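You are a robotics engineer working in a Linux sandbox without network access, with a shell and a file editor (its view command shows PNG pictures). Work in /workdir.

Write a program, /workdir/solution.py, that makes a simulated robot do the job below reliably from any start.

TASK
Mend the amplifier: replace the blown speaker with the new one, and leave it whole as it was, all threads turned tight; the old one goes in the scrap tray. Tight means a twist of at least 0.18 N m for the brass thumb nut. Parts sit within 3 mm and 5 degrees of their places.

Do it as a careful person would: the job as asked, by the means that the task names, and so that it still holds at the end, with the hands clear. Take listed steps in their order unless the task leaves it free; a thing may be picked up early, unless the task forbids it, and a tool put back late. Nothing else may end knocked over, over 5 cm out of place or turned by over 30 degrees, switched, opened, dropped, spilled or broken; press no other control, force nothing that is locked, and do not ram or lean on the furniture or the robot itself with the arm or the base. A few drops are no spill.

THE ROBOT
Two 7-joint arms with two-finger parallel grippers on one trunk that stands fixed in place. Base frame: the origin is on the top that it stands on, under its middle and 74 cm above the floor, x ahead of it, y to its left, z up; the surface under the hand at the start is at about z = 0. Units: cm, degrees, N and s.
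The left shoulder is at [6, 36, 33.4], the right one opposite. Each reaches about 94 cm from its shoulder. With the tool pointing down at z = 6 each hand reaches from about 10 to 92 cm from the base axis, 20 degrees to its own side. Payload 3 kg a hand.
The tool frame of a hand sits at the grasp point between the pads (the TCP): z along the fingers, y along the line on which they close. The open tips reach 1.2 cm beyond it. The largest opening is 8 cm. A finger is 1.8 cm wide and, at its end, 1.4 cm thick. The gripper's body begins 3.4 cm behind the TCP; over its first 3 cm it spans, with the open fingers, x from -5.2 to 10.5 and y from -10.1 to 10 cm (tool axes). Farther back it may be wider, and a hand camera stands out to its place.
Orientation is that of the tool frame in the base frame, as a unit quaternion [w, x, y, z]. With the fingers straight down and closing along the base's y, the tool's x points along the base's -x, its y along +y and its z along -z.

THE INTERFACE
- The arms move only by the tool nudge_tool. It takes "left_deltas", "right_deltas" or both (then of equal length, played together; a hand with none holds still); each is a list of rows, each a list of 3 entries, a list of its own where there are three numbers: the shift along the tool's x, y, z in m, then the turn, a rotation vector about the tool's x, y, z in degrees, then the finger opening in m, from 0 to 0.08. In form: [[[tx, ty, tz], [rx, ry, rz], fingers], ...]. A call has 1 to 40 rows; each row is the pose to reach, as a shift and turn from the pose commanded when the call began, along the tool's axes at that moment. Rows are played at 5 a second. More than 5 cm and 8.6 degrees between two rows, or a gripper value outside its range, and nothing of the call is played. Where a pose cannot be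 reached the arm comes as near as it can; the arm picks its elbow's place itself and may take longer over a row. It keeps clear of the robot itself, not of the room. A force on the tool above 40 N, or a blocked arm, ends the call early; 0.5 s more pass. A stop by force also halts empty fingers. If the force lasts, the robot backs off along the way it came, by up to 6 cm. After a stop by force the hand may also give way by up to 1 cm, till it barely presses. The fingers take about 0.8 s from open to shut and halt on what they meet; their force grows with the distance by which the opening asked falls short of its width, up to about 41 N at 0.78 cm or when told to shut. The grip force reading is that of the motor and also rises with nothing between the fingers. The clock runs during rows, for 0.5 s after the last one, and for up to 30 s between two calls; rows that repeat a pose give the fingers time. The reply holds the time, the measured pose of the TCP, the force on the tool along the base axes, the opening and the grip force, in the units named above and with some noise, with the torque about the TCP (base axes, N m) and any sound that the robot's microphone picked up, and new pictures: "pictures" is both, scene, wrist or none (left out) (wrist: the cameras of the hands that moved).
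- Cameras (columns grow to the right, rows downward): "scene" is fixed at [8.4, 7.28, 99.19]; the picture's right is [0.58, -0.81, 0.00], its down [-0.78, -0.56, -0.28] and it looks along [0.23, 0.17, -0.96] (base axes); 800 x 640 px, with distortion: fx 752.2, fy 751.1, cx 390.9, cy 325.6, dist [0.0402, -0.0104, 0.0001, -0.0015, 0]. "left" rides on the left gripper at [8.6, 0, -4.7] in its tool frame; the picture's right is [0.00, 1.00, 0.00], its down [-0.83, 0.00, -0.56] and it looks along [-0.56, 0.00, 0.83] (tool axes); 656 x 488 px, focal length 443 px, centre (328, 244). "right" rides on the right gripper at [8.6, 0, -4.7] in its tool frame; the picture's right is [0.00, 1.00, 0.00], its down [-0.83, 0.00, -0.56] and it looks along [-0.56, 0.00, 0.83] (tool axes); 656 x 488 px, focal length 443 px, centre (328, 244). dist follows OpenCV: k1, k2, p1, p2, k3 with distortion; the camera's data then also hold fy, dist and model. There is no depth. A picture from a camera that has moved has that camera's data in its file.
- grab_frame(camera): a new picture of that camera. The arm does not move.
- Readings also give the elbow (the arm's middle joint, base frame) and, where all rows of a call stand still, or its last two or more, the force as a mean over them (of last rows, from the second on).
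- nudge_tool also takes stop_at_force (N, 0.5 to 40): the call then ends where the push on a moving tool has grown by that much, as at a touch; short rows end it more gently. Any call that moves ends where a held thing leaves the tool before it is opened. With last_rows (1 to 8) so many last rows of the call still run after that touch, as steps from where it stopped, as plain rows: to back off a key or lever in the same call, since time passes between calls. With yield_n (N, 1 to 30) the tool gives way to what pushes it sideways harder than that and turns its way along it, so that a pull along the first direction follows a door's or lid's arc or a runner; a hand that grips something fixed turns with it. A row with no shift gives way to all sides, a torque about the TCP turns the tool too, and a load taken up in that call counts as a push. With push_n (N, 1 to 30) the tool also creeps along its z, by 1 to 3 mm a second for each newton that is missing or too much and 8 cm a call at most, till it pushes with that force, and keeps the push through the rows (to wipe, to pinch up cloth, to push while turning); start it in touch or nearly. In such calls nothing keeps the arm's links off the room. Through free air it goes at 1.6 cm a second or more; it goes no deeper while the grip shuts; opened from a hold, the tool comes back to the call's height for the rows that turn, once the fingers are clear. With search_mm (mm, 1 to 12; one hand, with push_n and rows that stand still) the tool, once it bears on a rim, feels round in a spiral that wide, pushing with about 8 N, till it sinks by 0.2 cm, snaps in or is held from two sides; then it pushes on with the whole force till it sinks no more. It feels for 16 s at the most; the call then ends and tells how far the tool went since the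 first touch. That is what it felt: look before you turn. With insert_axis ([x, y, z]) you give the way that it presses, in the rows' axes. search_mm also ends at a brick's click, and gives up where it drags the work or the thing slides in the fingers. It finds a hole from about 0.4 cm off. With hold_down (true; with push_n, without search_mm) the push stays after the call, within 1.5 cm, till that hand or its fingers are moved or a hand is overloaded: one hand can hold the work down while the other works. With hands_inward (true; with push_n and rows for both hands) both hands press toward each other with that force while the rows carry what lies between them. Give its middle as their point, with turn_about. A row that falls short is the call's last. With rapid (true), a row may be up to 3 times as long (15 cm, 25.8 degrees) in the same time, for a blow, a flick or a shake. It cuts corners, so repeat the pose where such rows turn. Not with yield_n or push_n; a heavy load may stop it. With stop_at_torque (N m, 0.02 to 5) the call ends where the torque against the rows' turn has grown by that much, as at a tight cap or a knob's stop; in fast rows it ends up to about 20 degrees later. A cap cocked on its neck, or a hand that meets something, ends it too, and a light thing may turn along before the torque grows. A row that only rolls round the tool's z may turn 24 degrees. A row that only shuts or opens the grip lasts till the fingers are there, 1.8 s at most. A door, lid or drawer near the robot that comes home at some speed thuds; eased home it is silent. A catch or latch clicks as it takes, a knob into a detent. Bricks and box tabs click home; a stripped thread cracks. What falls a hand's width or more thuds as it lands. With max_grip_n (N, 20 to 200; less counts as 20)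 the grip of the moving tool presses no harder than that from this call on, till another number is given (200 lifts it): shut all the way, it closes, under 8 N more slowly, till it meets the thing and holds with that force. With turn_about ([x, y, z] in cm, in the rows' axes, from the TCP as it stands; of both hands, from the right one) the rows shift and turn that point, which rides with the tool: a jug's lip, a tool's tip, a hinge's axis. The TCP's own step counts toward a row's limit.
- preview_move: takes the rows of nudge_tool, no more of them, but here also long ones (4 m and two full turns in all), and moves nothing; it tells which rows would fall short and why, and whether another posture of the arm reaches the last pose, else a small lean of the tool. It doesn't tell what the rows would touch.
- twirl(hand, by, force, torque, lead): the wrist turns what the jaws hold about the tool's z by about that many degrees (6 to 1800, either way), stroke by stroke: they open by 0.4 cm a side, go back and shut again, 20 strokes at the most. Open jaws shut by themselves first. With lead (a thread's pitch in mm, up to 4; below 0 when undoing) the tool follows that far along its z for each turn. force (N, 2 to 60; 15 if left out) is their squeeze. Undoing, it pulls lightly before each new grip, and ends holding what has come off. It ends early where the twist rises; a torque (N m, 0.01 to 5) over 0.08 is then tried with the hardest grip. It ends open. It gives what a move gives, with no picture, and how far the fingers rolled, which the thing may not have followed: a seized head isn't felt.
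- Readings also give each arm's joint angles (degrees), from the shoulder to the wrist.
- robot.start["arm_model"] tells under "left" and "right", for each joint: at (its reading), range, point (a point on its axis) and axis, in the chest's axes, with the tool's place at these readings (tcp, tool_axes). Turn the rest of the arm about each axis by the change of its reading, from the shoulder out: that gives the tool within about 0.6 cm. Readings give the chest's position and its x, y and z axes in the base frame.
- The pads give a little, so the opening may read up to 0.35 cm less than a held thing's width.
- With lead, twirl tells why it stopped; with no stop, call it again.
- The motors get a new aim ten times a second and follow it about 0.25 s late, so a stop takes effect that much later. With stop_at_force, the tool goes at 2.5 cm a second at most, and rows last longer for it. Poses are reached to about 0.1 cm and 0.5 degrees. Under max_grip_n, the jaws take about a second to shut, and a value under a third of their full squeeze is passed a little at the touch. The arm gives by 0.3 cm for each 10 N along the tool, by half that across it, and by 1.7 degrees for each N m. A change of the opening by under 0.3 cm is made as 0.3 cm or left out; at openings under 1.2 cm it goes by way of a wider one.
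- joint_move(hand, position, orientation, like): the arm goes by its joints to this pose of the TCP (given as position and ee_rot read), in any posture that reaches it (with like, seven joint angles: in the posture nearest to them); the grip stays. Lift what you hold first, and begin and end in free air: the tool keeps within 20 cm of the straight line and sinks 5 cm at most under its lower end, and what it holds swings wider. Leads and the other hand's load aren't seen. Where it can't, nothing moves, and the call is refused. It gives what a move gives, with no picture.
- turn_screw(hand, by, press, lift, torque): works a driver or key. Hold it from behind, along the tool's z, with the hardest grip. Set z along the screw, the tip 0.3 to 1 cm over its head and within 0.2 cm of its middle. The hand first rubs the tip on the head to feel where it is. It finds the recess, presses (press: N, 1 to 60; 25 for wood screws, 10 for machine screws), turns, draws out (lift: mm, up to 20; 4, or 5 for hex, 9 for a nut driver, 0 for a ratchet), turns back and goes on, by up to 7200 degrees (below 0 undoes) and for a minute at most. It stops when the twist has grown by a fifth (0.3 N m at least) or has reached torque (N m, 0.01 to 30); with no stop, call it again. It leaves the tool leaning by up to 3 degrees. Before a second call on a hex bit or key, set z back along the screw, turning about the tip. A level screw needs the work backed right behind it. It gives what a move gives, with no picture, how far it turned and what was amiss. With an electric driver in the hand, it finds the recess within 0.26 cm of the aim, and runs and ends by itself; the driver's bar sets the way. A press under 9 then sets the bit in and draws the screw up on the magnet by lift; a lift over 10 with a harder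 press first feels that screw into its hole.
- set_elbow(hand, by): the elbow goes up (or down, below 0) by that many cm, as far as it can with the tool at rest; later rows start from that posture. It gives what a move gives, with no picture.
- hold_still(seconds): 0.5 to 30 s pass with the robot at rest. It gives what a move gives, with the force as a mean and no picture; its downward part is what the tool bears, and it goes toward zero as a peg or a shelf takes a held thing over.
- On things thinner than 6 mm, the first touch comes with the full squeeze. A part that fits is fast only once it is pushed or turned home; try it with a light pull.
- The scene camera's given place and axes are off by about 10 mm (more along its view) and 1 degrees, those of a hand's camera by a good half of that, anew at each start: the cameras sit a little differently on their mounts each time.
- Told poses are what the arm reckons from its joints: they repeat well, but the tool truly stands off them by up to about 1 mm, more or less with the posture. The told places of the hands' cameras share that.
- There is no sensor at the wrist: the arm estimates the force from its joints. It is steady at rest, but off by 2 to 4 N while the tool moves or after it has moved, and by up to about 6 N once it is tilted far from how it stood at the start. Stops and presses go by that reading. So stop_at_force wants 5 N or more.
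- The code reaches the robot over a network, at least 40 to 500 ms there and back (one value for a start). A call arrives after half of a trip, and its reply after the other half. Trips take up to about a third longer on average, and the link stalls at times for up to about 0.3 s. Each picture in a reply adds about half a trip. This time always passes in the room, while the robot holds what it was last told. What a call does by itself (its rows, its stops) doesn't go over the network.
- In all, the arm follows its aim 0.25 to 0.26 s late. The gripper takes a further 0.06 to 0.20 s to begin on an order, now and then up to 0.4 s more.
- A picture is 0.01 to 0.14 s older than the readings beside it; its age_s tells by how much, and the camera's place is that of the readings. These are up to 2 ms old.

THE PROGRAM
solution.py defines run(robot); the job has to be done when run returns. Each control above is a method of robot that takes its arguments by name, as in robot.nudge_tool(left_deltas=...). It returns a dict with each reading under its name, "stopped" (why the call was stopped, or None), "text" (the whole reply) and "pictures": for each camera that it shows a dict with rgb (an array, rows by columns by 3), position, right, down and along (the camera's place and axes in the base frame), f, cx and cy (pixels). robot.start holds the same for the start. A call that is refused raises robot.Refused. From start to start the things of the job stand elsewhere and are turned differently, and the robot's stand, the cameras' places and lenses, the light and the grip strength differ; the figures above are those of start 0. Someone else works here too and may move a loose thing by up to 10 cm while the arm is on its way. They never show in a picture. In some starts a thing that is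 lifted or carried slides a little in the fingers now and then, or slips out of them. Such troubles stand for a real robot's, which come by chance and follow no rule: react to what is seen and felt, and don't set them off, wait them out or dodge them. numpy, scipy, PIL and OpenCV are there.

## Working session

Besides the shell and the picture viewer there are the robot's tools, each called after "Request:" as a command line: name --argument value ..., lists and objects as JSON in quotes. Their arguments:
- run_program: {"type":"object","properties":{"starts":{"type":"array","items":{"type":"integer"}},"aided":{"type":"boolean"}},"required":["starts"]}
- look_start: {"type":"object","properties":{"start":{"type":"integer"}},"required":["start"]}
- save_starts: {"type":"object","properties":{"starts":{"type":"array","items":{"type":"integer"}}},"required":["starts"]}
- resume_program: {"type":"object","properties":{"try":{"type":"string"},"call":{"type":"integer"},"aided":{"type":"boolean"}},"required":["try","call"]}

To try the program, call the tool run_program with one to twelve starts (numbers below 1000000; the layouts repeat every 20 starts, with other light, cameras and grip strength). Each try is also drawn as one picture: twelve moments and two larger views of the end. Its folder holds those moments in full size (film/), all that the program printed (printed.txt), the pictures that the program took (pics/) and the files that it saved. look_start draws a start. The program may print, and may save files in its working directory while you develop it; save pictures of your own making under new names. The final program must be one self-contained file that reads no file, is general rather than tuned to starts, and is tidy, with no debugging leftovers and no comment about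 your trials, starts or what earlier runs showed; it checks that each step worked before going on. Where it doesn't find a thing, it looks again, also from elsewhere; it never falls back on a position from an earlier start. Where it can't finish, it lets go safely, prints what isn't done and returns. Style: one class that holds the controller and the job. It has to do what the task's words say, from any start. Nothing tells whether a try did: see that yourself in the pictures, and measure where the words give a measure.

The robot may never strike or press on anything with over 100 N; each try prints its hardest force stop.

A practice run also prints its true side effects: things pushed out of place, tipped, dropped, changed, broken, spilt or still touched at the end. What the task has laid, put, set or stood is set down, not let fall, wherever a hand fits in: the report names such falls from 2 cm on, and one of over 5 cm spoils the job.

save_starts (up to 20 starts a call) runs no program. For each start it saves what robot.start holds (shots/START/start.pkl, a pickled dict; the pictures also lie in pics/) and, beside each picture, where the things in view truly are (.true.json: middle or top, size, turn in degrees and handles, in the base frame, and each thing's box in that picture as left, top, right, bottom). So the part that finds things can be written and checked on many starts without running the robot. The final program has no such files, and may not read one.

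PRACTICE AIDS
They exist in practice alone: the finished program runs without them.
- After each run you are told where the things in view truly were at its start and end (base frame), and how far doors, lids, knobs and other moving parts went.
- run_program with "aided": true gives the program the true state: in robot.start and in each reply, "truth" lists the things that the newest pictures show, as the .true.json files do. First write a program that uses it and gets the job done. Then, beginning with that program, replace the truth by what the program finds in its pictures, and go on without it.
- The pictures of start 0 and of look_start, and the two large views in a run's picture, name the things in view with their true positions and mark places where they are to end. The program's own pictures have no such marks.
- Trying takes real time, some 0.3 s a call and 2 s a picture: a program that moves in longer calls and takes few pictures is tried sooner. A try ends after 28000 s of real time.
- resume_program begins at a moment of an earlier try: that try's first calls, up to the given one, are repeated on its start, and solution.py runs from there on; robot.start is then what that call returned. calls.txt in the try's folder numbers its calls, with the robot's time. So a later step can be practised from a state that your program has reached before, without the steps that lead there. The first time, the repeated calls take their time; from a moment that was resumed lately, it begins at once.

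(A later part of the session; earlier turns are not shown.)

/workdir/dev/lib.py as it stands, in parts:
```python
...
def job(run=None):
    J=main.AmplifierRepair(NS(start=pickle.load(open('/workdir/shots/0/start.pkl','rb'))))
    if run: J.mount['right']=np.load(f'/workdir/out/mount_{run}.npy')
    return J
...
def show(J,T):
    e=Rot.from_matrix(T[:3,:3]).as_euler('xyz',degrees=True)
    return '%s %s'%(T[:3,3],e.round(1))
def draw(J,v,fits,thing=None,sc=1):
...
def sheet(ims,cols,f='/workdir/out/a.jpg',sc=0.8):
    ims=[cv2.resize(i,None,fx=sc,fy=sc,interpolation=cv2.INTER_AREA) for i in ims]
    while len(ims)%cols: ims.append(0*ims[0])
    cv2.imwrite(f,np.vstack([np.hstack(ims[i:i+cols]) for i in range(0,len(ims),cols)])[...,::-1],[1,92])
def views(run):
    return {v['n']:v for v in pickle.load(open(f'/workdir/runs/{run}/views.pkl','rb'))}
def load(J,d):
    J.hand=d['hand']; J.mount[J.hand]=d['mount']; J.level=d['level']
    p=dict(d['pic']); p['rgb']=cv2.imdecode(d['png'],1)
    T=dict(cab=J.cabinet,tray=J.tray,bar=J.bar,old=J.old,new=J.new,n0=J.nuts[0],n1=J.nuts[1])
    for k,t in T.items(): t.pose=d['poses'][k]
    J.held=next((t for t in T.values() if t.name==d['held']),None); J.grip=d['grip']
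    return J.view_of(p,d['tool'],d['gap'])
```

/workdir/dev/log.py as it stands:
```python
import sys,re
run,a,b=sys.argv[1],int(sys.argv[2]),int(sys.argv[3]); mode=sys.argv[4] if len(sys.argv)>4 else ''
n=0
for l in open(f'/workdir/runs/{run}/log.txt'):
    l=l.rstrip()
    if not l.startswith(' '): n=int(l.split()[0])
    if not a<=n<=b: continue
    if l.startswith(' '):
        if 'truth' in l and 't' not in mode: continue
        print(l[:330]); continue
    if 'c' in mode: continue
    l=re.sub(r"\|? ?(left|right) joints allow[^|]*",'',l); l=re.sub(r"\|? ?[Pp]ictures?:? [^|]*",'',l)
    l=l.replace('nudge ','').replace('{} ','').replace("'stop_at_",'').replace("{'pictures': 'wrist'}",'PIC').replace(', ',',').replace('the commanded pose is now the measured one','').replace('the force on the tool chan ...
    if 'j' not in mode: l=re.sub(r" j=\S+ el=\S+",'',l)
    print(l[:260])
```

```bash
cd /workdir && python dev/log.py 015_start14 186 235 t | cut -c1-300
```

```text
186 t=377.5 l n=1 PIC p=[43.09,47.35,26.36] F=[-1.5,-1.6,-1.5] M=[-0.07,-0.28,-0.12] gap=7.99 g=0.1
   # truth [('new spe', [39.9, 45.9, 3.4], 48.0, 0), ('clamp b', [20.2, -2.1, 1.4], -90.0, 0), ('brass t', [25.9, -9.6, 1.5], -52.0, 0), ('brass t', [26.1, -5.1, 1.5], 41.0, 0), ('blown s', [37.6, -3.2, 3.8], -90.0, 0), ('practic', [32.5, 18.9, 4.9], -90.0, 0)]
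   # spot new speaker True [40.33 45.48  0.89][  0.4  -0.1 138.3] ['0.93/136']
187 t=385.2 l n=22 p=[40.41,45.49,11.43] F=[-0.5,-0.5,0.9] M=[-0.09,0.01,-0.01] gap=7.4 g=0.1
188 t=386.1 l n=1 PIC p=[40.4,45.48,11.39] F=[-0.8,0.1,1.3] M=[-0.09,-0.04,0.0] gap=7.4 g=0.1
   # truth [('new spe', [39.9, 45.9, 3.4], 48.0, 0), ('clamp b', [20.2, -2.1, 1.4], -90.0, 0), ('brass t', [25.9, -9.6, 1.5], -52.0, 0), ('brass t', [26.1, -5.1, 1.5], 41.0, 0), ('blown s', [37.6, -3.2, 3.8], -90.0, 0), ('practic', [32.5, 18.9, 4.9], -90.0, 0)]
   # spot new speaker True [40.25 45.58  0.94][ -0.3   0.2 138.3] ['0.84/113']
189 t=387.2 l n=2 p=[40.24,45.56,7.86] F=[-2.6,-0.7,0.1] M=[-0.03,-0.25,0.04] gap=7.4 g=0.0
190 t=389.4 l n=7 {force': 8} p=[40.23,45.6,5.41] F=[0.5,-0.8,-1.5] M=[-0.11,0.11,0.08] gap=7.4 g=0.0
191 t=391.1 l n=1 p=[40.25,45.59,5.42] F=[-0.7,0.0,-2.0] M=[-0.1,-0.12,0.08] gap=5.35 g=38.9
192 t=393.3 l n=7 {force': 14} p=[40.23,45.59,8.25] F=[0.6,-0.9,-3.9] M=[0.04,0.08,0.02] gap=5.35 g=39.3
193 t=394.7 l n=3 p=[40.25,45.57,14.96] F=[-0.7,0.4,-1.4] M=[-0.24,-0.05,0.04] gap=0.0 g=4.4 stopped in row 3 (left hand): the held thing left the tool; 
   # TROUBLE LookupError('the new speaker slipped out of the fingers')
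   # STEP fit_new 193
194 t=399.1 l n=19 p=[38.0,49.51,26.19] F=[0.4,-1.9,-0.5] M=[-0.01,0.07,-0.03] gap=0.0 g=29.2
195 t=399.9 l n=1 PIC p=[38.01,49.49,26.17] F=[0.4,-2.1,-0.5] M=[0.01,0.08,-0.01] gap=0.0 g=29.1
   # truth [('new spe', [39.9, 45.8, 3.4], 46.0, 0), ('clamp b', [20.2, -2.1, 1.4], -90.0, 0), ('brass t', [25.9, -9.6, 1.5], -52.0, 0), ('brass t', [26.1, -5.1, 1.5], 41.0, 0), ('blown s', [37.6, -3.2, 3.8], -90.0, 0), ('practic', [32.5, 18.9, 4.9], -90.0, 0)]
   # spot new speaker True [40.4  45.52  0.99][ -0.   -0.1 136. ] ['0.97/153']
196 t=407.0 l n=19 p=[40.38,45.45,11.44] F=[0.1,-1.0,-1.6] M=[0.02,0.08,-0.09] gap=7.42 g=0.0
197 t=407.8 l n=1 PIC p=[40.36,45.47,11.45] F=[0.0,-1.1,-2.5] M=[0.03,0.09,-0.1] gap=7.42 g=0.0
   # truth [('new spe', [39.9, 45.8, 3.4], 46.0, 0), ('clamp b', [20.2, -2.1, 1.4], -90.0, 0), ('brass t', [25.9, -9.6, 1.5], -52.0, 0), ('brass t', [26.1, -5.1, 1.5], 41.0, 0), ('blown s', [37.6, -3.2, 3.8], -90.0, 0), ('practic', [32.5, 18.9, 4.9], -90.0, 0)]
   # spot new speaker True [40.29 45.53  0.96][ -0.3   0.2 135.9] ['0.85/113']
198 t=408.9 l n=2 p=[40.29,45.6,7.87] F=[-0.7,-0.7,0.0] M=[-0.05,-0.06,0.06] gap=7.42 g=0.0
199 t=411.1 l n=7 {force': 8} p=[40.25,45.51,5.41] F=[0.4,-0.9,-1.6] M=[-0.05,0.03,-0.01] gap=7.42 g=0.0
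200 t=412.8 l n=1 p=[40.23,45.5,5.42] F=[-1.0,0.2,-1.5] M=[-0.15,-0.01,0.03] gap=5.35 g=39.3
201 t=414.9 l n=7 {force': 14} p=[40.22,45.48,8.24] F=[-1.5,-0.4,-4.0] M=[-0.02,-0.11,-0.02] gap=5.35 g=39.3
202 t=416.2 l n=3 p=[40.19,45.5,14.98] F=[-1.5,2.0,-1.9] M=[-0.4,-0.09,-0.02] gap=5.35 g=39.5
203 t=420.5 l n=18 p=[29.97,18.84,15.66] F=[-1.5,-1.2,-5.2] M=[-0.03,-0.14,0.0] gap=5.35 g=39.2
204 t=421.8 l set_e n=0 {'hand': 'left','by': -8.480000000000004} p=[30.01,18.86,15.7] F=[-2.3,-0.1,-3.3] M=[-0.03,-0.23,0.06] gap=5.35 g=38.6 left hand out of reach,approached as far as the arm can: row 1
205 t=422.6 l n=1 p=[29.98,18.86,15.7] F=[-2.2,-0.2,-3.6] M=[-0.01,-0.22,0.06] gap=5.35 g=39.2
206 t=423.5 l n=1 PIC p=[29.99,18.86,15.7] F=[-2.2,-0.2,-3.5] M=[-0.02,-0.21,0.07] gap=5.35 g=39.5
   # truth [('new spe', [30.4, 18.9, 13.7], -90.0, 0), ('clamp b', [20.2, -2.1, 1.4], -90.0, 0), ('brass t', [25.9, -9.6, 1.5], -52.0, 0), ('brass t', [26.1, -5.1, 1.5], 41.0, 0), ('blown s', [37.6, -3.2, 3.8], -90.0, 0), ('practic', [32.5, 18.9, 4.9], -90.0, 0)]
   # grip new speaker [-0.04 -0.05  4.45][  -0.     0.5 -129.2] ['0.77/84', '0.77/84', '0.47/88', '0.37/82']
   # cab False [29.84 18.9   0.93][-0. -0. -0.] ['0.43/39']
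207 t=425.9 l n=6 p=[27.71,14.89,26.23] F=[-1.4,0.3,-5.3] M=[-0.04,-0.19,-0.1] gap=5.35 g=38.9
208 t=426.7 l n=1 PIC p=[27.75,14.9,26.2] F=[-1.5,0.3,-5.2] M=[-0.04,-0.2,-0.1] gap=5.35 g=38.8
   # truth [('new spe', [28.7, 15.9, 24.7], -75.0, 34), ('clamp b', [20.2, -2.1, 1.4], -90.0, 0), ('brass t', [25.9, -9.6, 1.5], -52.0, 0), ('brass t', [26.1, -5.1, 1.5], 41.0, 0), ('blown s', [37.6, -3.2, 3.8], -90.0, 0), ('practic', [32.5, 18.9, 4.9], -90.0, 0)]
   # spot cabinet True [29.81 18.86  0.87][-0.2 -0.1 -0. ] ['0.86/115']
209 t=429.7 l n=6 p=[29.81,18.89,15.62] F=[-0.1,-0.2,-2.2] M=[-0.19,-0.02,0.16] gap=5.35 g=38.9
210 t=430.6 l set_e n=0 {'hand': 'left','by': -3.210000000000001} p=[29.8,18.88,15.66] F=[0.2,-0.4,-2.4] M=[-0.18,-0.01,0.18] gap=5.35 g=38.7 left hand out of reach,approached as far as the arm can: row 1
211 t=431.4 l n=1 p=[29.8,18.89,15.57] F=[-0.5,-0.7,-3.9] M=[-0.11,-0.12,0.05] gap=5.35 g=38.6
212 t=432.2 l n=1 PIC p=[29.8,18.88,15.58] F=[-0.7,-0.8,-4.1] M=[-0.12,-0.12,0.04] gap=5.35 g=39.1
   # truth [('new spe', [30.2, 18.9, 13.6], -90.0, 0), ('clamp b', [20.2, -2.1, 1.4], -90.0, 0), ('brass t', [25.9, -9.6, 1.5], -52.0, 0), ('brass t', [26.1, -5.1, 1.5], 41.0, 0), ('blown s', [37.6, -3.2, 3.8], -90.0, 0), ('practic', [32.5, 18.9, 4.9], -90.0, 0)]
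   # grip new speaker [-0.03 -0.02  4.46][   0.     0.6 -129.2] ['0.76/84', '0.74/85', '0.39/89', '0.35/82']
   # cab False [29.87 18.88  0.92][-0.   0.  -0.1] ['0.40/37']
213 t=437.1 l n=18 {force': 10} p=[29.78,18.87,8.81] F=[-0.3,-0.6,-4.7] M=[-0.07,-0.05,0.0] gap=5.35 g=38.7
214 t=438.5 l n=4 p=[29.82,18.87,7.88] F=[0.0,-0.5,-2.1] M=[-0.07,0.13,0.03] gap=5.35 g=39.9
215 t=440.0 l n=4 {force': 11} p=[29.77,18.89,7.01] F=[0.2,-1.5,-3.7] M=[0.04,-0.06,0.13] gap=5.35 g=39.0 left hand out of reach,approached as far as the arm can: row 4 (row 4: the arm would meet the robot's body; short by 0.7 cm and 0.0 degrees) 
216 t=441.7 l n=5 {force': 14} p=[29.83,18.82,8.73] F=[-0.4,-0.1,-4.1] M=[-0.12,0.03,-0.07] gap=5.35 g=38.7
217 t=442.9 l n=3 p=[29.84,18.9,14.9] F=[-1.0,0.1,0.4] M=[-0.19,-0.23,-0.02] gap=2.09 g=0.1 stopped in row 3 (left hand): the held thing left the tool; 
   # TROUBLE LookupError('the new speaker slipped out of the fingers')
   # STEP fit_new 217
218 t=444.8 l n=6 p=[27.62,14.92,26.33] F=[-0.8,-1.3,-0.9] M=[-0.13,-0.15,-0.06] gap=0.0 g=30.0
219 t=445.6 l n=1 PIC p=[27.61,15.02,26.19] F=[0.4,-0.2,-0.6] M=[-0.09,-0.06,-0.13] gap=0.0 g=30.5
   # truth [('new spe', [30.3, 18.9, 4.6], -91.0, 0), ('clamp b', [20.2, -2.1, 1.4], -90.0, 0), ('brass t', [25.9, -9.6, 1.5], -52.0, 0), ('brass t', [26.1, -5.1, 1.5], 41.0, 0), ('blown s', [37.6, -3.2, 3.8], -90.0, 0), ('practic', [32.5, 18.9, 4.9], -90.0, 0)]
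   # spot new speaker True [29.81 18.8   2.03][-0.1  0.1 -1.3] ['0.97/151']
220 t=450.6 l n=10 p=[29.8,18.79,12.62] F=[-0.3,1.2,1.0] M=[-0.21,-0.01,0.1] gap=7.34 g=0.1
221 t=451.8 l set_e n=0 {'hand': 'left','by': -10.39} p=[29.75,18.76,12.59] F=[0.0,0.1,-0.3] M=[-0.11,0.13,0.06] gap=7.34 g=0.0 left hand out of reach,approached as far as the arm can: row 1
222 t=452.7 l n=1 p=[29.86,18.76,12.49] F=[-1.0,-0.3,0.5] M=[-0.04,0.01,0.0] gap=7.34 g=0.1
223 t=453.6 l n=1 PIC p=[29.86,18.76,12.49] F=[-1.1,-0.4,0.4] M=[-0.03,0.01,0.0] gap=7.34 g=0.1
   # truth [('new spe', [30.3, 18.9, 4.6], -91.0, 0), ('clamp b', [20.2, -2.1, 1.4], -90.0, 0), ('brass t', [25.9, -9.6, 1.5], -52.0, 0), ('brass t', [26.1, -5.1, 1.5], 41.0, 0), ('blown s', [37.6, -3.2, 3.8], -90.0, 0), ('practic', [32.5, 18.9, 4.9], -90.0, 0)]
   # spot new speaker True [29.8  18.89  2.12][-0.2  0.  -1.2] ['0.88/115']
224 t=454.7 l n=2 p=[29.76,18.89,9.01] F=[-1.8,0.4,-0.9] M=[-0.14,-0.27,0.04] gap=7.34 g=0.1
225 t=456.9 l n=7 {force': 8} p=[29.81,18.9,6.5] F=[-1.4,0.3,1.1] M=[-0.12,0.0,-0.03] gap=7.34 g=0.0
226 t=458.6 l n=1 p=[29.79,18.92,6.48] F=[-3.0,0.2,3.3] M=[-0.19,0.11,-0.23] gap=5.29 g=38.7
227 t=460.9 l n=8 {force': 14} p=[29.8,18.85,9.42] F=[-0.7,-0.9,-1.2] M=[-0.05,-0.04,-0.01] gap=5.29 g=38.7
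228 t=461.9 l n=2 p=[29.77,19.01,14.89] F=[-3.6,-1.0,-2.8] M=[-0.11,-0.23,-0.09] gap=5.29 g=38.6
229 t=462.7 l n=1 p=[29.8,18.81,15.61] F=[-0.5,0.1,-3.1] M=[-0.05,-0.06,-0.03] gap=5.29 g=38.7
230 t=463.8 l set_e n=0 {'hand': 'left','by': -3.0900000000000034} p=[29.81,18.82,15.6] F=[-1.4,-1.5,-4.7] M=[0.12,-0.01,0.04] gap=5.29 g=38.6
231 t=464.6 l n=1 p=[29.81,18.91,15.61] F=[-2.3,0.1,-4.5] M=[-0.09,-0.06,-0.06] gap=5.29 g=39.2
232 t=465.4 l n=1 PIC p=[29.81,18.89,15.62] F=[-2.1,-0.1,-4.4] M=[-0.07,-0.04,-0.05] gap=5.29 g=38.5
   # truth [('new spe', [30.2, 19.0, 13.7], -91.0, 0), ('clamp b', [20.2, -2.1, 1.4], -90.0, 0), ('brass t', [25.9, -9.6, 1.5], -52.0, 0), ('brass t', [26.1, -5.1, 1.5], 41.0, 0), ('blown s', [37.6, -3.2, 3.8], -90.0, 0), ('practic', [32.5, 18.9, 4.9], -90.0, 0)]
   # grip new speaker [0.06 0.02 4.31][  0.1  -0.1 -79.2] ['0.72/86', '0.71/86', '0.36/88', '0.72/85']
   # cab False [29.97 18.86  0.98][-0. -0. -0.] ['0.32/47']
233 t=468.0 l n=6 p=[29.77,14.36,26.22] F=[-0.3,-1.0,-3.2] M=[-0.24,-0.07,-0.22] gap=5.29 g=38.1
234 t=468.8 l n=1 PIC p=[29.78,14.38,26.17] F=[-0.6,0.0,-3.1] M=[-0.31,-0.09,-0.22] gap=5.29 g=38.7
   # truth [('new spe', [30.2, 15.4, 24.5], -103.0, 34), ('clamp b', [20.2, -2.1, 1.4], -90.0, 0), ('brass t', [25.9, -9.6, 1.5], -52.0, 0), ('brass t', [26.1, -5.1, 1.5], 41.0, 0), ('blown s', [37.6, -3.2, 3.8], -90.0, 0), ('practic', [32.5, 18.9, 4.9], -90.0, 0)]
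   # spot cabinet True [29.97 18.73  0.98][-0.3 -0.  -0.1] ['0.98/83']
235 t=472.0 l n=6 p=[29.96,18.73,15.62] F=[-2.0,-1.3,-3.3] M=[0.08,-0.14,-0.04] gap=5.29 g=38.9
```

```bash
cd /workdir && python dev/log.py 015_start2 124 133 jt | cut -c1-330; for r in 18 2 14 1; do echo == $r; grep -A2 "set_e" runs/015_start$r/log.txt | grep -v "#" | sed 's/F=.*gap/gap/;s/left joints allow[^|]*//' | cut -c1-250 | head -8; grep "stop_at_force': 11" runs/015_start$r/log.txt | grep " l " | sed 's/left joints allow[^|]*//' | cut -c1-290; done
python - <<'E'
import sys; sys.path.insert(0,'/workdir/dev')
from lib import *
J=job(); V=views('015_start2'); ims=[]
for n in V:
    if 120<n<140: v=load(J,V[n]); ims.append(draw(J,v,[(J.tray,J.tray.pose)])); print(n)
sheet(ims[:4],2)
E
```

```text
124 t=282.1 r n=28 p=[26.24,-9.07,11.91] F=[-0.4,1.1,-0.6] M=[-0.15,0.05,-0.1] gap=2.34 g=41.9 j=[-72,14,116,166,-34,23,16] el=[14,-38,65]
125 t=284.0 r n=3 p=[26.31,-9.21,5.41] F=[-0.8,0.6,0.8] M=[0.02,-0.07,-0.03] gap=2.34 g=41.5 j=[-74,-14,139,162,50,11,-43] el=[7,-22,63]
126 t=284.9 r n=1 PIC p=[26.31,-9.21,5.42] F=[-0.7,0.7,0.7] M=[0.01,-0.07,-0.03] gap=2.34 g=41.5 j=[-74,-14,139,162,49,11,-43] el=[7,-22,63]
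   # truth [('new spe', [33.7, 50.0, 3.4], -79.0, 0), ('clamp b', [30.0, 18.8, 7.6], -90.0, 0), ('brass t', [26.3, -9.2, 4.4], -52.0, 1), ('brass t', [26.2, -5.1, 1.5], 53.0, 0), ('blown s', [30.4, 18.8, 4.6], -90.0, 0), ('practic', [32.7, 18.8, 4.9], -90.0, 0)]
   # grip thumb nut [ 0.07 -0.    1.59][-0.6  0.3 -0. ] ['0.83/46', '0.83/46', '0.83/46', '0.83/46']
127 t=286.1 r n=2 p=[26.31,-8.99,3.76] F=[-0.4,1.3,-0.2] M=[-0.07,-0.06,0.01] gap=2.34 g=41.6 j=[-77,-18,146,159,62,11,-52] el=[7,-19,61]
128 t=287.9 r n=5 {force': 7} p=[26.32,-9.14,2.52] F=[-0.1,1.6,1.3] M=[-0.14,0.09,-0.05] gap=2.34 g=41.8 j=[-74,-23,144,157,73,13,-61] el=[6,-17,60]| stops so far: 1,the hardest at 40 N | stopped in row 5 (right hand): the force on the tool passed its limit at
129 t=289.0 r n=2 {force': 7} p=[26.31,-9.13,2.5] F=[-0.4,1.2,2.3] M=[-0.1,0.05,-0.05] gap=2.34 g=41.4 j=[-75,-23,144,157,73,13,-61] el=[6,-17,60]| stops so far: 1,the hardest at 40 N | stopped in row 2 (right hand): the force on the tool changed by as much as
130 t=290.0 r n=1 p=[26.29,-9.15,2.51] F=[-0.1,1.1,1.9] M=[-0.12,0.09,-0.03] gap=2.49 g=0.1 j=[-74,-23,144,157,73,13,-61] el=[6,-17,60]| stops so far: 2,the hardest at 40 N | stopped in row 1 (right hand): the force on the tool passed its limit at 40 N (the re
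131 t=291.7 r n=5 p=[26.24,-9.12,8.47] F=[-0.5,0.5,0.5] M=[0.01,-0.03,-0.1] gap=3.54 g=0.0 j=[-39,-10,102,165,36,15,-32] el=[6,-25,64]| stops so far: 2,the hardest at 40 N
132 t=292.5 r n=1 PIC p=[26.28,-9.1,8.48] F=[-0.6,0.6,0.6] M=[-0.01,-0.05,-0.1] gap=3.54 g=0.1 j=[-39,-10,102,165,36,15,-32] el=[6,-25,64]| stops so far: 2,the hardest at 40 N
   # truth [('new spe', [33.7, 50.0, 3.4], -79.0, 0), ('clamp b', [30.0, 18.8, 7.6], -90.0, 0), ('brass t', [26.3, -9.2, 1.5], -52.0, 0), ('brass t', [26.2, -5.1, 1.5], 53.0, 0), ('blown s', [30.4, 18.8, 4.6], -90.0, 0), ('practic', [32.7, 18.8, 4.9], -90.0, 0)]
   # spot thumb nut True [26.27 -9.27  0.94][-0.  -0.1 60.3] ['1.00/64']
   # STEP take_off_bar 132
133 t=293.8 r n=2 p=[26.3,-9.19,11.71] F=[0.5,0.0,-0.6] M=[-0.05,-0.04,-0.2] gap=3.54 g=0.1 j=[-10,-18,74,165,42,26,-36] el=[0,-27,64]| stops so far: 2,the hardest at 40 N
== 18
215 t=448.0 l set_e n=0 {'hand': 'left', 'by': -9.100000000000001} p=[30.03, 18.74, 15.71] gap=5.36 g=33.9 j=[-21, -53, 73, 169, 66, 58, -188] el=[-14, 20, 54] 
216 t=448.9 l nudge n=1 {} p=[30.0, 18.79, 15.8] gap=5.36 g=34.2 j=[-20, -54, 72, 169, 65, 58, -188] el=[-14, 20, 54] 
217 t=449.7 l nudge n=1 {'pictures': 'wrist'} p=[30.01, 18.79, 15.8] gap=5.36 g=34.7 j=[-20, -54, 72, 169, 65, 58, -188] el=[-14, 20, 54] 
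220 t=457.5 l nudge n=4 {'stop_at_force': 11} p=[29.97, 18.71, 6.64] F=[1.1, 0.6, -1.8] M=[-0.27, -0.1, 0.14] gap=5.36 g=33.6 j=[-41, -44, 102, 165, 86, 43, -200] el=[-6, 15, 55] | stopped in row 4 (left hand): the force on the tool changed by as much as was asked; the commanded pose now l
221 t=458.4 l nudge n=1 {'stop_at_force': 11} p=[30.04, 18.72, 6.62] F=[-1.9, -0.9, 9.4] M=[0.27, -0.03, 0.2] gap=5.36 g=33.8 j=[-41, -44, 102, 165, 86, 43, -200] el=[-6, 15, 55] 
== 2
211 t=433.4 l set_e n=0 {'hand': 'left', 'by': -7.280000000000001} p=[29.9, 18.88, 15.54] gap=5.34 g=42.1 j=[-20, -52, 72, 169, 64, 56, -37] el=[-13, 21, 55] stops so far: 2, the hardest at 40 N
212 t=434.3 l nudge n=1 {} p=[29.9, 18.87, 15.55] gap=5.34 g=41.7 j=[-20, -52, 72, 169, 64, 56, -36] el=[-13, 21, 55] | stops so far: 2, the hardest at 40 N
213 t=435.2 l nudge n=1 {'pictures': 'wrist'} p=[29.9, 18.87, 15.55] gap=5.34 g=42.4 j=[-20, -52, 72, 169, 64, 56, -36] el=[-13, 21, 55] | stops so far: 2, the hardest at 40 N
216 t=443.4 l nudge n=5 {'stop_at_force': 11} p=[29.96, 18.89, 6.51] F=[0.8, 0.0, -2.6] M=[0.07, 0.15, -0.01] gap=5.34 g=41.8 j=[-42, -41, 102, 165, 84, 40, -49] el=[-5, 15, 56] | stops so far: 2, the hardest at 40 N | stopped in row 5 (left hand): the force on the tool changed by as much 
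217 t=444.5 l nudge n=1 {'stop_at_force': 11} p=[29.95, 18.88, 6.5] F=[0.2, 0.3, -2.7] M=[-0.04, -0.03, -0.09] gap=5.34 g=41.8 j=[-42, -41, 102, 165, 84, 40, -49] el=[-5, 15, 56] | stops so far: 2, the hardest at 40 N | stopped in row 1 (left hand): the force on the tool changed by as much
== 14
204 t=421.8 l set_e n=0 {'hand': 'left', 'by': -8.480000000000004} p=[30.01, 18.86, 15.7] gap=5.35 g=38.6 j=[88, -46, -68, 170, -60, 50, -54] el=[13, 57, 58] left hand out of reach, approached as far as the arm can: row 1
205 t=422.6 l nudge n=1 {} p=[29.98, 18.86, 15.7] gap=5.35 g=39.2 j=[88, -46, -68, 170, -60, 50, -54] el=[13, 57, 58] 
206 t=423.5 l nudge n=1 {'pictures': 'wrist'} p=[29.99, 18.86, 15.7] gap=5.35 g=39.5 j=[88, -46, -68, 170, -60, 50, -54] el=[13, 57, 58] 
--
210 t=430.6 l set_e n=0 {'hand': 'left', 'by': -3.210000000000001} p=[29.8, 18.88, 15.66] gap=5.35 g=38.7 j=[87, -46, -67, 170, -60, 50, -53] el=[13, 57, 58] left hand out of reach, approached as far as the arm can: row 1
211 t=431.4 l nudge n=1 {} p=[29.8, 18.89, 15.57] gap=5.35 g=38.6 j=[87, -46, -68, 170, -60, 50, -53] el=[13, 57, 58] 
212 t=432.2 l nudge n=1 {'pictures': 'wrist'} p=[29.8, 18.88, 15.58] gap=5.35 g=39.1 j=[87, -46, -68, 170, -60, 50, -53] el=[13, 57, 58] 
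--
215 t=440.0 l nudge n=4 {'stop_at_force': 11} p=[29.77, 18.89, 7.01] F=[0.2, -1.5, -3.7] M=[0.04, -0.06, 0.13] gap=5.35 g=39.0 j=[128, -2, -97, 174, -18, 6, -81] el=[14, 32, 65] left hand out of reach, approached as far as the arm can: row 4 (row 4: the arm would meet the robot's body; sho
239 t=480.6 l nudge n=4 {'stop_at_force': 11} p=[29.96, 18.74, 6.52] F=[-0.5, 0.2, -2.7] M=[-0.26, 0.09, -0.04] gap=5.29 g=38.5 j=[140, 47, -78, 165, 87, 46, -98] el=[-7, 14, 54] | stopped in row 4 (left hand): the force on the tool changed by as much as was asked; the commanded pose now l
240 t=481.6 l nudge n=1 {'stop_at_force': 11} p=[29.94, 18.73, 6.5] F=[-1.5, 1.2, -3.7] M=[-0.36, -0.11, -0.02] gap=5.29 g=39.0 j=[140, 47, -78, 165, 87, 46, -98] el=[-7, 14, 54] | stopped in row 1 (left hand): the force on the tool changed by as much as was asked; the commanded pose now l
== 1
213 t=423.8 l set_e n=0 {'hand': 'left', 'by': -9.799999999999997} p=[30.0, 18.96, 15.61] gap=5.38 g=35.8 j=[6, -29, 39, 173, 32, 34, -206] el=[-4, 32, 64] left hand out of reach, approached as far as the arm can: row 1
214 t=424.6 l nudge n=1 {} p=[29.91, 18.86, 15.62] gap=5.38 g=36.0 j=[7, -29, 39, 173, 32, 34, -206] el=[-4, 32, 64] 
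215 t=425.4 l nudge n=1 {'pictures': 'wrist'} p=[29.91, 18.86, 15.62] gap=5.38 g=35.7 j=[7, -29, 39, 173, 32, 34, -206] el=[-4, 32, 64] 
218 t=433.2 l nudge n=5 {'stop_at_force': 11} p=[30.11, 18.72, 6.53] F=[-0.8, 1.0, -0.8] M=[-0.1, 0.01, 0.08] gap=5.38 g=36.7 j=[-20, 3, 48, 172, -23, 6, -169] el=[15, 33, 65] | stops so far: 1, the hardest at 40 N | stopped in row 5 (left hand): the force on the tool passed its limit at 4
219 t=434.3 l nudge n=1 {'stop_at_force': 11} p=[29.99, 18.82, 6.51] F=[-0.4, 2.6, -0.6] M=[-0.2, 0.11, 0.04] gap=5.38 g=35.5 j=[-18, 3, 46, 172, -25, 6, -167] el=[15, 33, 65] | stops so far: 1, the hardest at 40 N | stopped in row 1 (left hand): the force on the tool changed by as much asTraceback (most recent call last):
  File "<stdin>", line 5, in <module>
  File "/workdir/dev/lib.py", line 34, in load
    J.hand=d['hand']; J.mount[J.hand]=d['mount']; J.level=d['level']
                                                  ^^^^^^^
AttributeError: property 'level' of 'AmplifierRepair' object has no setter
```

View /workdir/out/a.jpg

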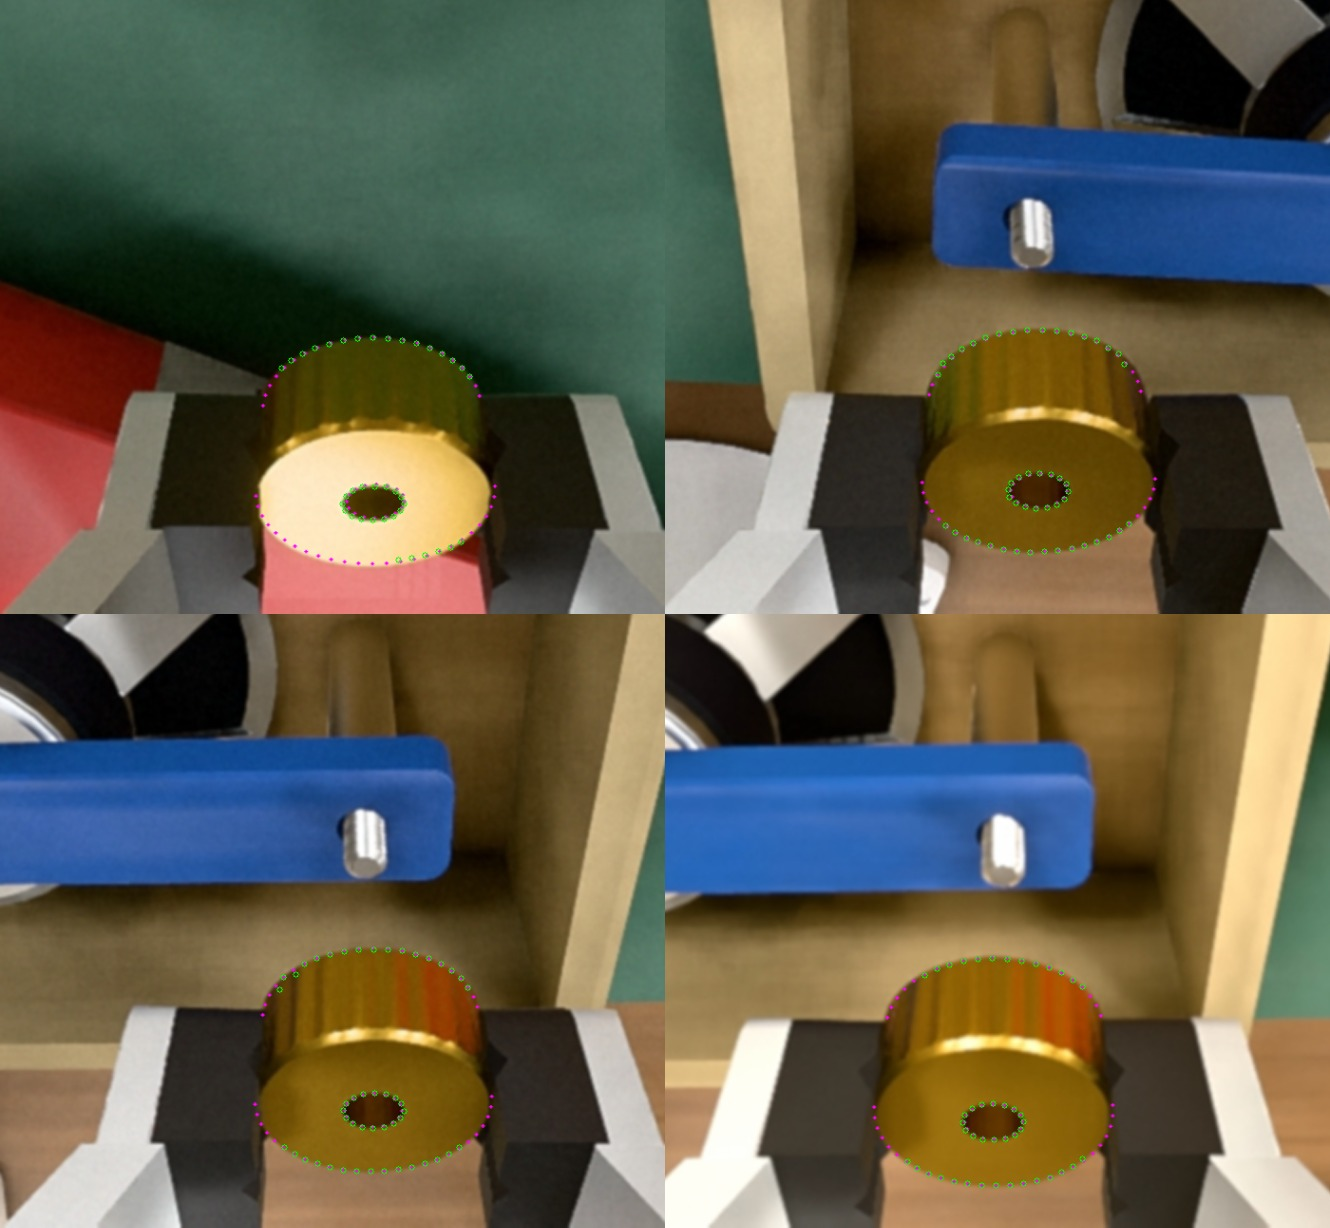

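```bash
cd /workdir && sed -i "s/J.level=d\['level'\]/J.levels[J.hand]=d['level']/" dev/lib.py && python - <<'E'
import sys; sys.path.insert(0,'/workdir/dev')
from lib import *
J=job(); V=views('015_start2'); ims=[]; last=None
for n in V:
    t=[(x['centre'],x['yaw']) for x in V[n]['truth'] or [] if x['name']=='scrap tray' and 'centre' in x]
    if t and t!=last: print(n,t); last=t
for n in (126,132): v=load(J,V[n]); ims.append(draw(J,v,[(J.tray,J.tray.pose)])); print(n,show(J,v.tool))
sheet(ims[:4],2,sc=1)
E
sed -n 128,131p runs/015_start2/calls.txt | cut -c1-400; grep -n "^128 \|^130 " runs/015_start2/log.txt | cut -c200-900
```

```text
9 [([37.0, -3.2, 2.0], -90.0)]
132 [([37.4, -3.3, 2.0], -88.0)]
126 [26.31 -9.21  5.42] [-179.4    0.3 -119.7]
132 [26.28 -9.1   8.48] [-179.2    0.3 -119.7]
128 287.9 s nudge_tool
129 289.0 s nudge_tool
130 290.0 s nudge_tool
131 291.7 s nudge_tool
w a turn about the tool's z of: [180.0, -160.0] | stops so far: 1, the hardest at 40 N | stopped in row 5 (right hand): the force on the tool passed its limit at 40 N (the readings are from after the stop); the commanded pose is now the measured one
tool's z of: [180.0, -160.0] | stops so far: 2, the hardest at 40 N | stopped in row 1 (right hand): the force on the tool passed its limit at 40 N (the readings are from after the stop); the commanded pose is now the measured one
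```

View /workdir/out/a.jpg

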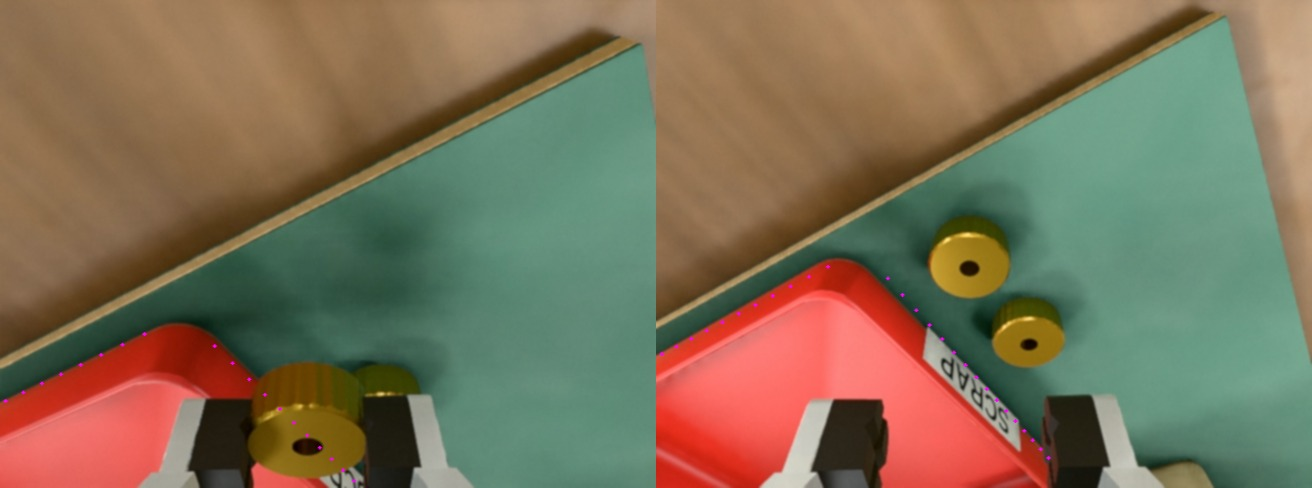

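```bash
cd /workdir && python dev/log.py 015_start1 276 352 t | sed 's/stops so far.*//' | python -c "
import sys,re
for l in sys.stdin:
    l=l.rstrip()
    if 'truth' in l:
        l='   true '+' '.join(re.findall(r\"(?:brass t|practic|clamp b)', (\[[^]]*\], [-0-9.]+, \d+)\",l))
    l=re.sub(r't=\S+ r ','',l); l=re.sub(r' M=\S+','',l)
    print(l[:170])"
```

```text
276 n=11 p=[25.83,-5.07,11.76] F=[-0.9,2.1,0.5] gap=3.55 g=0.0
277 n=2 p=[25.78,-5.22,8.39] F=[-0.6,1.5,1.4] gap=3.55 g=0.1
278 n=1 PIC p=[25.79,-5.21,8.4] F=[-0.4,1.5,1.6] gap=3.55 g=0.0
   true [29.9, 18.9, 7.6], -90.0, 0 [30.0, 25.7, 8.8], -18.0, 0 [25.8, -5.1, 1.5], 54.0, 0 [32.6, 18.9, 4.9], -90.0, 0
   # spot thumb nut True [25.81 -5.13  1.01][-0.  -0.1 29.9] ['0.89/64']
279 n=2 p=[25.81,-5.05,4.95] F=[0.1,1.8,0.4] gap=3.55 g=0.0
280 n=7 {force': 8} p=[25.85,-5.09,2.47] F=[-0.4,2.4,0.8] gap=3.55 g=0.1
281 n=1 p=[25.86,-5.15,2.45] F=[-0.4,1.9,1.6] gap=2.35 g=32.2
282 n=7 {force': 14} p=[25.82,-5.17,5.23] F=[0.4,1.0,-0.7] gap=2.35 g=32.0
283 n=3 p=[25.8,-5.09,12.08] F=[0.0,1.0,-0.4] gap=2.35 g=32.1
284 n=19 p=[29.94,12.2,13.06] F=[-1.4,1.9,-0.3] gap=2.35 g=32.3
285 n=1 PIC p=[29.95,12.16,13.06] F=[-1.3,1.9,-0.3] gap=2.35 g=32.6
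   true [29.9, 18.9, 7.6], -90.0, 0 [30.0, 25.7, 8.8], -18.0, 0 [30.0, 12.1, 12.1], -160.0, 1 [32.6, 18.9, 4.9], -90.0, 0
   # grip thumb nut [-0.54 -0.05  1.85][-0.1 -0.5 -0.2] ['0.89/17', '0.83/17', '0.94/19', '0.78/15']
   # cab True [29.9  18.95  0.93][0.1 0.  0. ] ['0.65/46']
286 n=2 p=[30.39,12.03,11.76] F=[-0.1,1.9,0.3] gap=2.35 g=32.8
287 n=3 p=[30.41,12.1,11.16] F=[-1.1,1.9,0.7] gap=2.35 g=32.2
288 n=6 p=[30.46,12.05,10.51] F=[-0.7,0.6,3.2] gap=2.35 g=32.0
289 n=10 p=[30.46,12.04,10.52] F=[0.0,1.2,3.3] gap=2.35 g=32.5
290 n=2 p=[30.47,12.04,10.59] F=[-0.2,1.2,0.3] gap=2.35 g=32.9
291 n=2 p=[30.46,12.04,10.8] F=[-0.4,0.6,0.4] gap=2.35 g=31.9
292 n=11 p=[30.39,12.04,10.8] F=[-0.7,1.2,-0.3] gap=2.35 g=32.3
293 n=4 {force': 12} p=[30.41,12.09,12.29] F=[-1.5,1.9,-1.5] gap=2.35 g=32.4
294 n=3 p=[30.44,12.07,13.38] F=[-0.4,2.2,-0.2] gap=2.35 g=32.4
295 n=1 PIC p=[30.41,12.08,13.37] F=[-0.3,2.0,-0.4] gap=2.35 g=32.4
   true [29.9, 18.9, 7.6], -90.0, 0 [30.0, 25.7, 8.8], -18.0, 0 [30.4, 12.1, 12.4], -160.0, 0 [32.6, 18.9, 4.9], -90.0, 0
   # grip thumb nut [-0.55 -0.05  1.84][-0.1 -0.3 -0.2] ['0.89/18', '0.83/18', '0.78/19', '0.83/17']
   # cab True [29.88 18.94  0.93][0.1 0.  0. ] ['0.68/48']
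296 n=2 p=[30.58,12.01,11.81] F=[-0.8,1.2,0.0] gap=2.35 g=32.2
297 n=3 p=[30.52,12.1,11.06] F=[-0.1,2.4,-0.1] gap=2.35 g=32.2
298 n=5 p=[30.61,12.05,10.51] F=[-0.1,1.6,2.2] gap=2.35 g=33.0
299 n=10 p=[30.6,12.03,10.52] F=[0.2,1.7,3.4] gap=2.35 g=32.3
300 n=2 p=[30.54,12.0,10.61] F=[-0.1,3.0,0.3] gap=2.35 g=32.3
301 n=2 p=[30.54,12.02,10.77] F=[-0.3,2.7,0.1] gap=2.35 g=32.5
302 n=11 p=[30.62,12.03,10.79] F=[0.8,1.7,0.2] gap=2.35 g=32.6
303 n=4 {force': 12} p=[30.59,12.0,12.34] F=[-0.1,1.5,-0.3] gap=2.35 g=32.4
304 n=3 p=[30.41,12.17,13.3] F=[-0.3,1.3,0.1] gap=2.35 g=32.0
305 n=1 PIC p=[30.41,12.17,13.3] F=[-0.3,1.3,0.1] gap=2.35 g=31.8
   true [29.9, 18.9, 7.6], -90.0, 0 [30.0, 25.7, 8.8], -18.0, 0 [30.4, 12.1, 12.4], -159.0, 1 [32.6, 18.9, 4.9], -90.0, 0
   # grip thumb nut [-0.56 -0.04  1.83][ 0.1 -0.5 -0.2] ['0.89/19', '0.78/19', '0.73/19', '0.83/17']
   # cab True [29.92 18.95  0.93][0.1 0.  0. ] ['0.68/47']
306 n=2 p=[30.36,12.07,11.77] F=[0.2,0.7,0.7] gap=2.35 g=32.0
307 n=3 p=[30.36,12.07,11.13] F=[-0.8,1.1,0.6] gap=2.35 g=32.2
308 n=6 p=[30.29,12.13,10.48] F=[-1.6,0.7,3.8] gap=2.35 g=32.3
309 n=10 p=[30.41,12.03,10.47] F=[1.3,0.6,3.1] gap=2.35 g=32.2
310 n=2 p=[30.28,12.09,10.56] F=[-0.3,1.9,-0.9] gap=2.35 g=32.4
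311 n=2 p=[30.3,12.09,10.74] F=[-0.4,1.8,-1.0] gap=2.35 g=32.1
312 n=11 p=[30.33,12.05,10.71] F=[-0.6,1.7,-0.5] gap=2.35 g=32.9
313 n=4 {force': 12} p=[30.26,12.09,12.22] F=[-0.1,1.6,0.0] gap=2.35 g=31.8
314 n=3 p=[30.48,12.11,13.36] F=[-0.1,1.6,-1.0] gap=2.35 g=32.5
315 n=1 PIC p=[30.51,12.13,13.36] F=[-0.3,1.8,-1.0] gap=2.35 g=32.7
   true [29.9, 18.9, 7.6], -90.0, 0 [30.0, 25.7, 8.8], -18.0, 0 [30.5, 12.1, 12.5], -159.0, 1 [32.6, 18.9, 4.9], -90.0, 0
   # grip thumb nut [-0.57 -0.06  1.8 ][ 0.3 -0.7 -0.2] ['0.83/18', '0.78/19', '0.78/19', '0.78/17']
   # cab True [29.94 18.94  0.93][ 0.1  0.  -0. ] ['0.66/46']
316 n=2 p=[30.51,11.88,11.75] F=[-0.5,0.8,-0.4] gap=2.35 g=32.4
317 n=3 p=[30.56,11.98,11.03] F=[-0.9,1.5,0.9] gap=2.35 g=32.3
318 n=5 p=[30.5,12.0,10.46] F=[-0.5,1.7,0.9] gap=2.35 g=31.9
319 n=10 p=[30.49,11.97,10.43] F=[-0.8,-0.1,3.8] gap=2.35 g=32.3
320 n=2 p=[30.51,11.97,10.63] F=[-0.4,1.1,-0.5] gap=2.35 g=32.0
321 n=11 p=[30.54,11.96,10.63] F=[-0.1,1.7,-0.3] gap=2.35 g=32.3
322 n=4 {force': 12} p=[30.54,12.0,12.17] F=[-0.2,1.4,0.9] gap=2.35 g=32.5
323 n=3 p=[30.46,12.03,13.32] F=[-1.4,1.8,-0.5] gap=2.35 g=32.3
324 n=1 PIC p=[30.46,12.05,13.3] F=[-1.2,2.1,-0.8] gap=2.35 g=32.3
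   true [29.9, 18.9, 7.6], -90.0, 0 [30.0, 25.7, 8.8], -18.0, 0 [30.5, 12.0, 12.4], -159.0, 1 [32.6, 18.9, 4.9], -90.0, 0
   # grip thumb nut [-0.58 -0.06  1.79][ 0.3 -0.6 -0.2] ['0.78/18', '0.78/18', '0.68/19', '0.78/17']
   # cab True [29.96 18.96  0.93][0.1 0.  0. ] ['0.66/47']
325 n=2 p=[30.47,12.15,11.69] F=[-0.9,1.2,0.9] gap=2.35 g=32.7
326 n=3 p=[30.5,12.21,11.11] F=[-1.7,1.4,0.4] gap=2.35 g=32.5
327 n=6 p=[30.47,12.25,10.44] F=[-0.6,1.8,3.8] gap=2.35 g=32.6
328 n=10 p=[30.53,12.18,10.39] F=[1.2,-0.9,5.4] gap=2.35 g=32.5
329 n=2 p=[30.46,12.18,10.51] F=[-0.3,1.5,-0.2] gap=2.35 g=32.4
330 n=2 p=[30.45,12.18,10.68] F=[-0.8,0.8,0.4] gap=2.35 g=32.4
331 n=11 p=[30.46,12.17,10.64] F=[-1.1,1.3,-0.8] gap=2.35 g=32.3
332 n=4 {force': 12} p=[30.44,12.17,12.18] F=[-0.7,1.1,-0.5] gap=2.35 g=32.5
333 n=3 p=[30.53,12.09,13.35] F=[-0.4,2.1,-0.4] gap=2.35 g=32.5
334 n=1 PIC p=[30.53,12.11,13.31] F=[-0.6,1.9,-0.6] gap=2.35 g=32.1
   true [29.9, 18.9, 7.6], -90.0, 0 [30.0, 25.7, 8.8], -18.0, 0 [30.6, 12.1, 12.5], -158.0, 2 [32.6, 18.9, 4.9], -90.0, 0
   # grip thumb nut [-0.58 -0.05  1.78][ 0.5 -0.6 -0.2] ['0.83/18', '0.73/19', '0.78/19', '0.78/16']
   # cab True [29.95 18.92  0.93][ 0.1  0.  -0. ] ['0.65/46']
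335 n=2 p=[30.36,11.94,11.68] F=[0.1,1.6,0.6] gap=2.35 g=31.9
336 n=3 p=[30.5,11.94,11.07] F=[-0.1,1.9,0.0] gap=2.35 g=32.8
337 n=5 p=[30.47,11.95,10.45] F=[-0.6,1.3,2.8] gap=2.35 g=32.0
338 n=10 p=[30.5,11.99,10.42] F=[0.1,0.5,3.2] gap=2.35 g=32.3
339 n=2 p=[30.44,11.97,10.59] F=[-0.1,1.4,-0.8] gap=2.35 g=32.1
340 n=2 p=[30.47,11.97,10.73] F=[-0.4,1.9,-0.1] gap=2.35 g=32.4
341 n=11 p=[30.47,11.99,10.73] F=[-1.6,1.4,-0.2] gap=2.35 g=32.3
342 n=4 {force': 12} p=[30.45,11.96,12.24] F=[0.6,2.3,-0.8] gap=2.35 g=32.2
343 n=3 p=[30.53,12.13,13.32] F=[-0.6,2.2,0.2] gap=2.35 g=32.3
344 n=1 PIC p=[30.53,12.11,13.29] F=[-0.6,1.9,0.1] gap=2.35 g=32.5
   true [29.9, 18.9, 7.6], -90.0, 0 [30.0, 25.7, 8.8], -18.0, 0 [30.6, 12.1, 12.4], -159.0, 2 [32.6, 18.9, 4.9], -90.0, 0
   # grip thumb nut [-0.05  0.    1.38][ 0.8 -0.5 -0.2] ['0.73/17', '0.73/17', '0.73/19', '0.78/16']
   # cab True [29.93 18.94  0.93][ 0.1  0.  -0. ] ['0.68/47']
345 n=3 p=[30.02,12.25,11.35] F=[-0.5,1.1,-1.2] gap=2.35 g=32.9
346 n=3 p=[30.01,12.25,10.6] F=[-1.0,1.1,-0.6] gap=2.35 g=32.6
347 n=5 p=[30.01,12.17,10.04] F=[-4.1,-4.4,5.5] gap=2.37 g=32.0
348 n=10 p=[30.0,12.18,9.98] F=[-3.2,-5.1,5.7] gap=2.35 g=32.2
349 n=2 p=[30.01,12.18,9.99] F=[-1.9,-2.2,-2.0] gap=2.35 g=32.1
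350 n=2 p=[30.01,12.18,9.99] F=[-1.7,-2.0,-8.4] gap=2.35 g=32.2
351 n=1 p=[30.01,12.18,9.99] F=[-4.0,-7.0,4.3] gap=2.35 g=32.3
352 n=13 p=[30.07,12.26,9.88] F=[-1.1,2.1,0.0] gap=3.55 g=0.1
```

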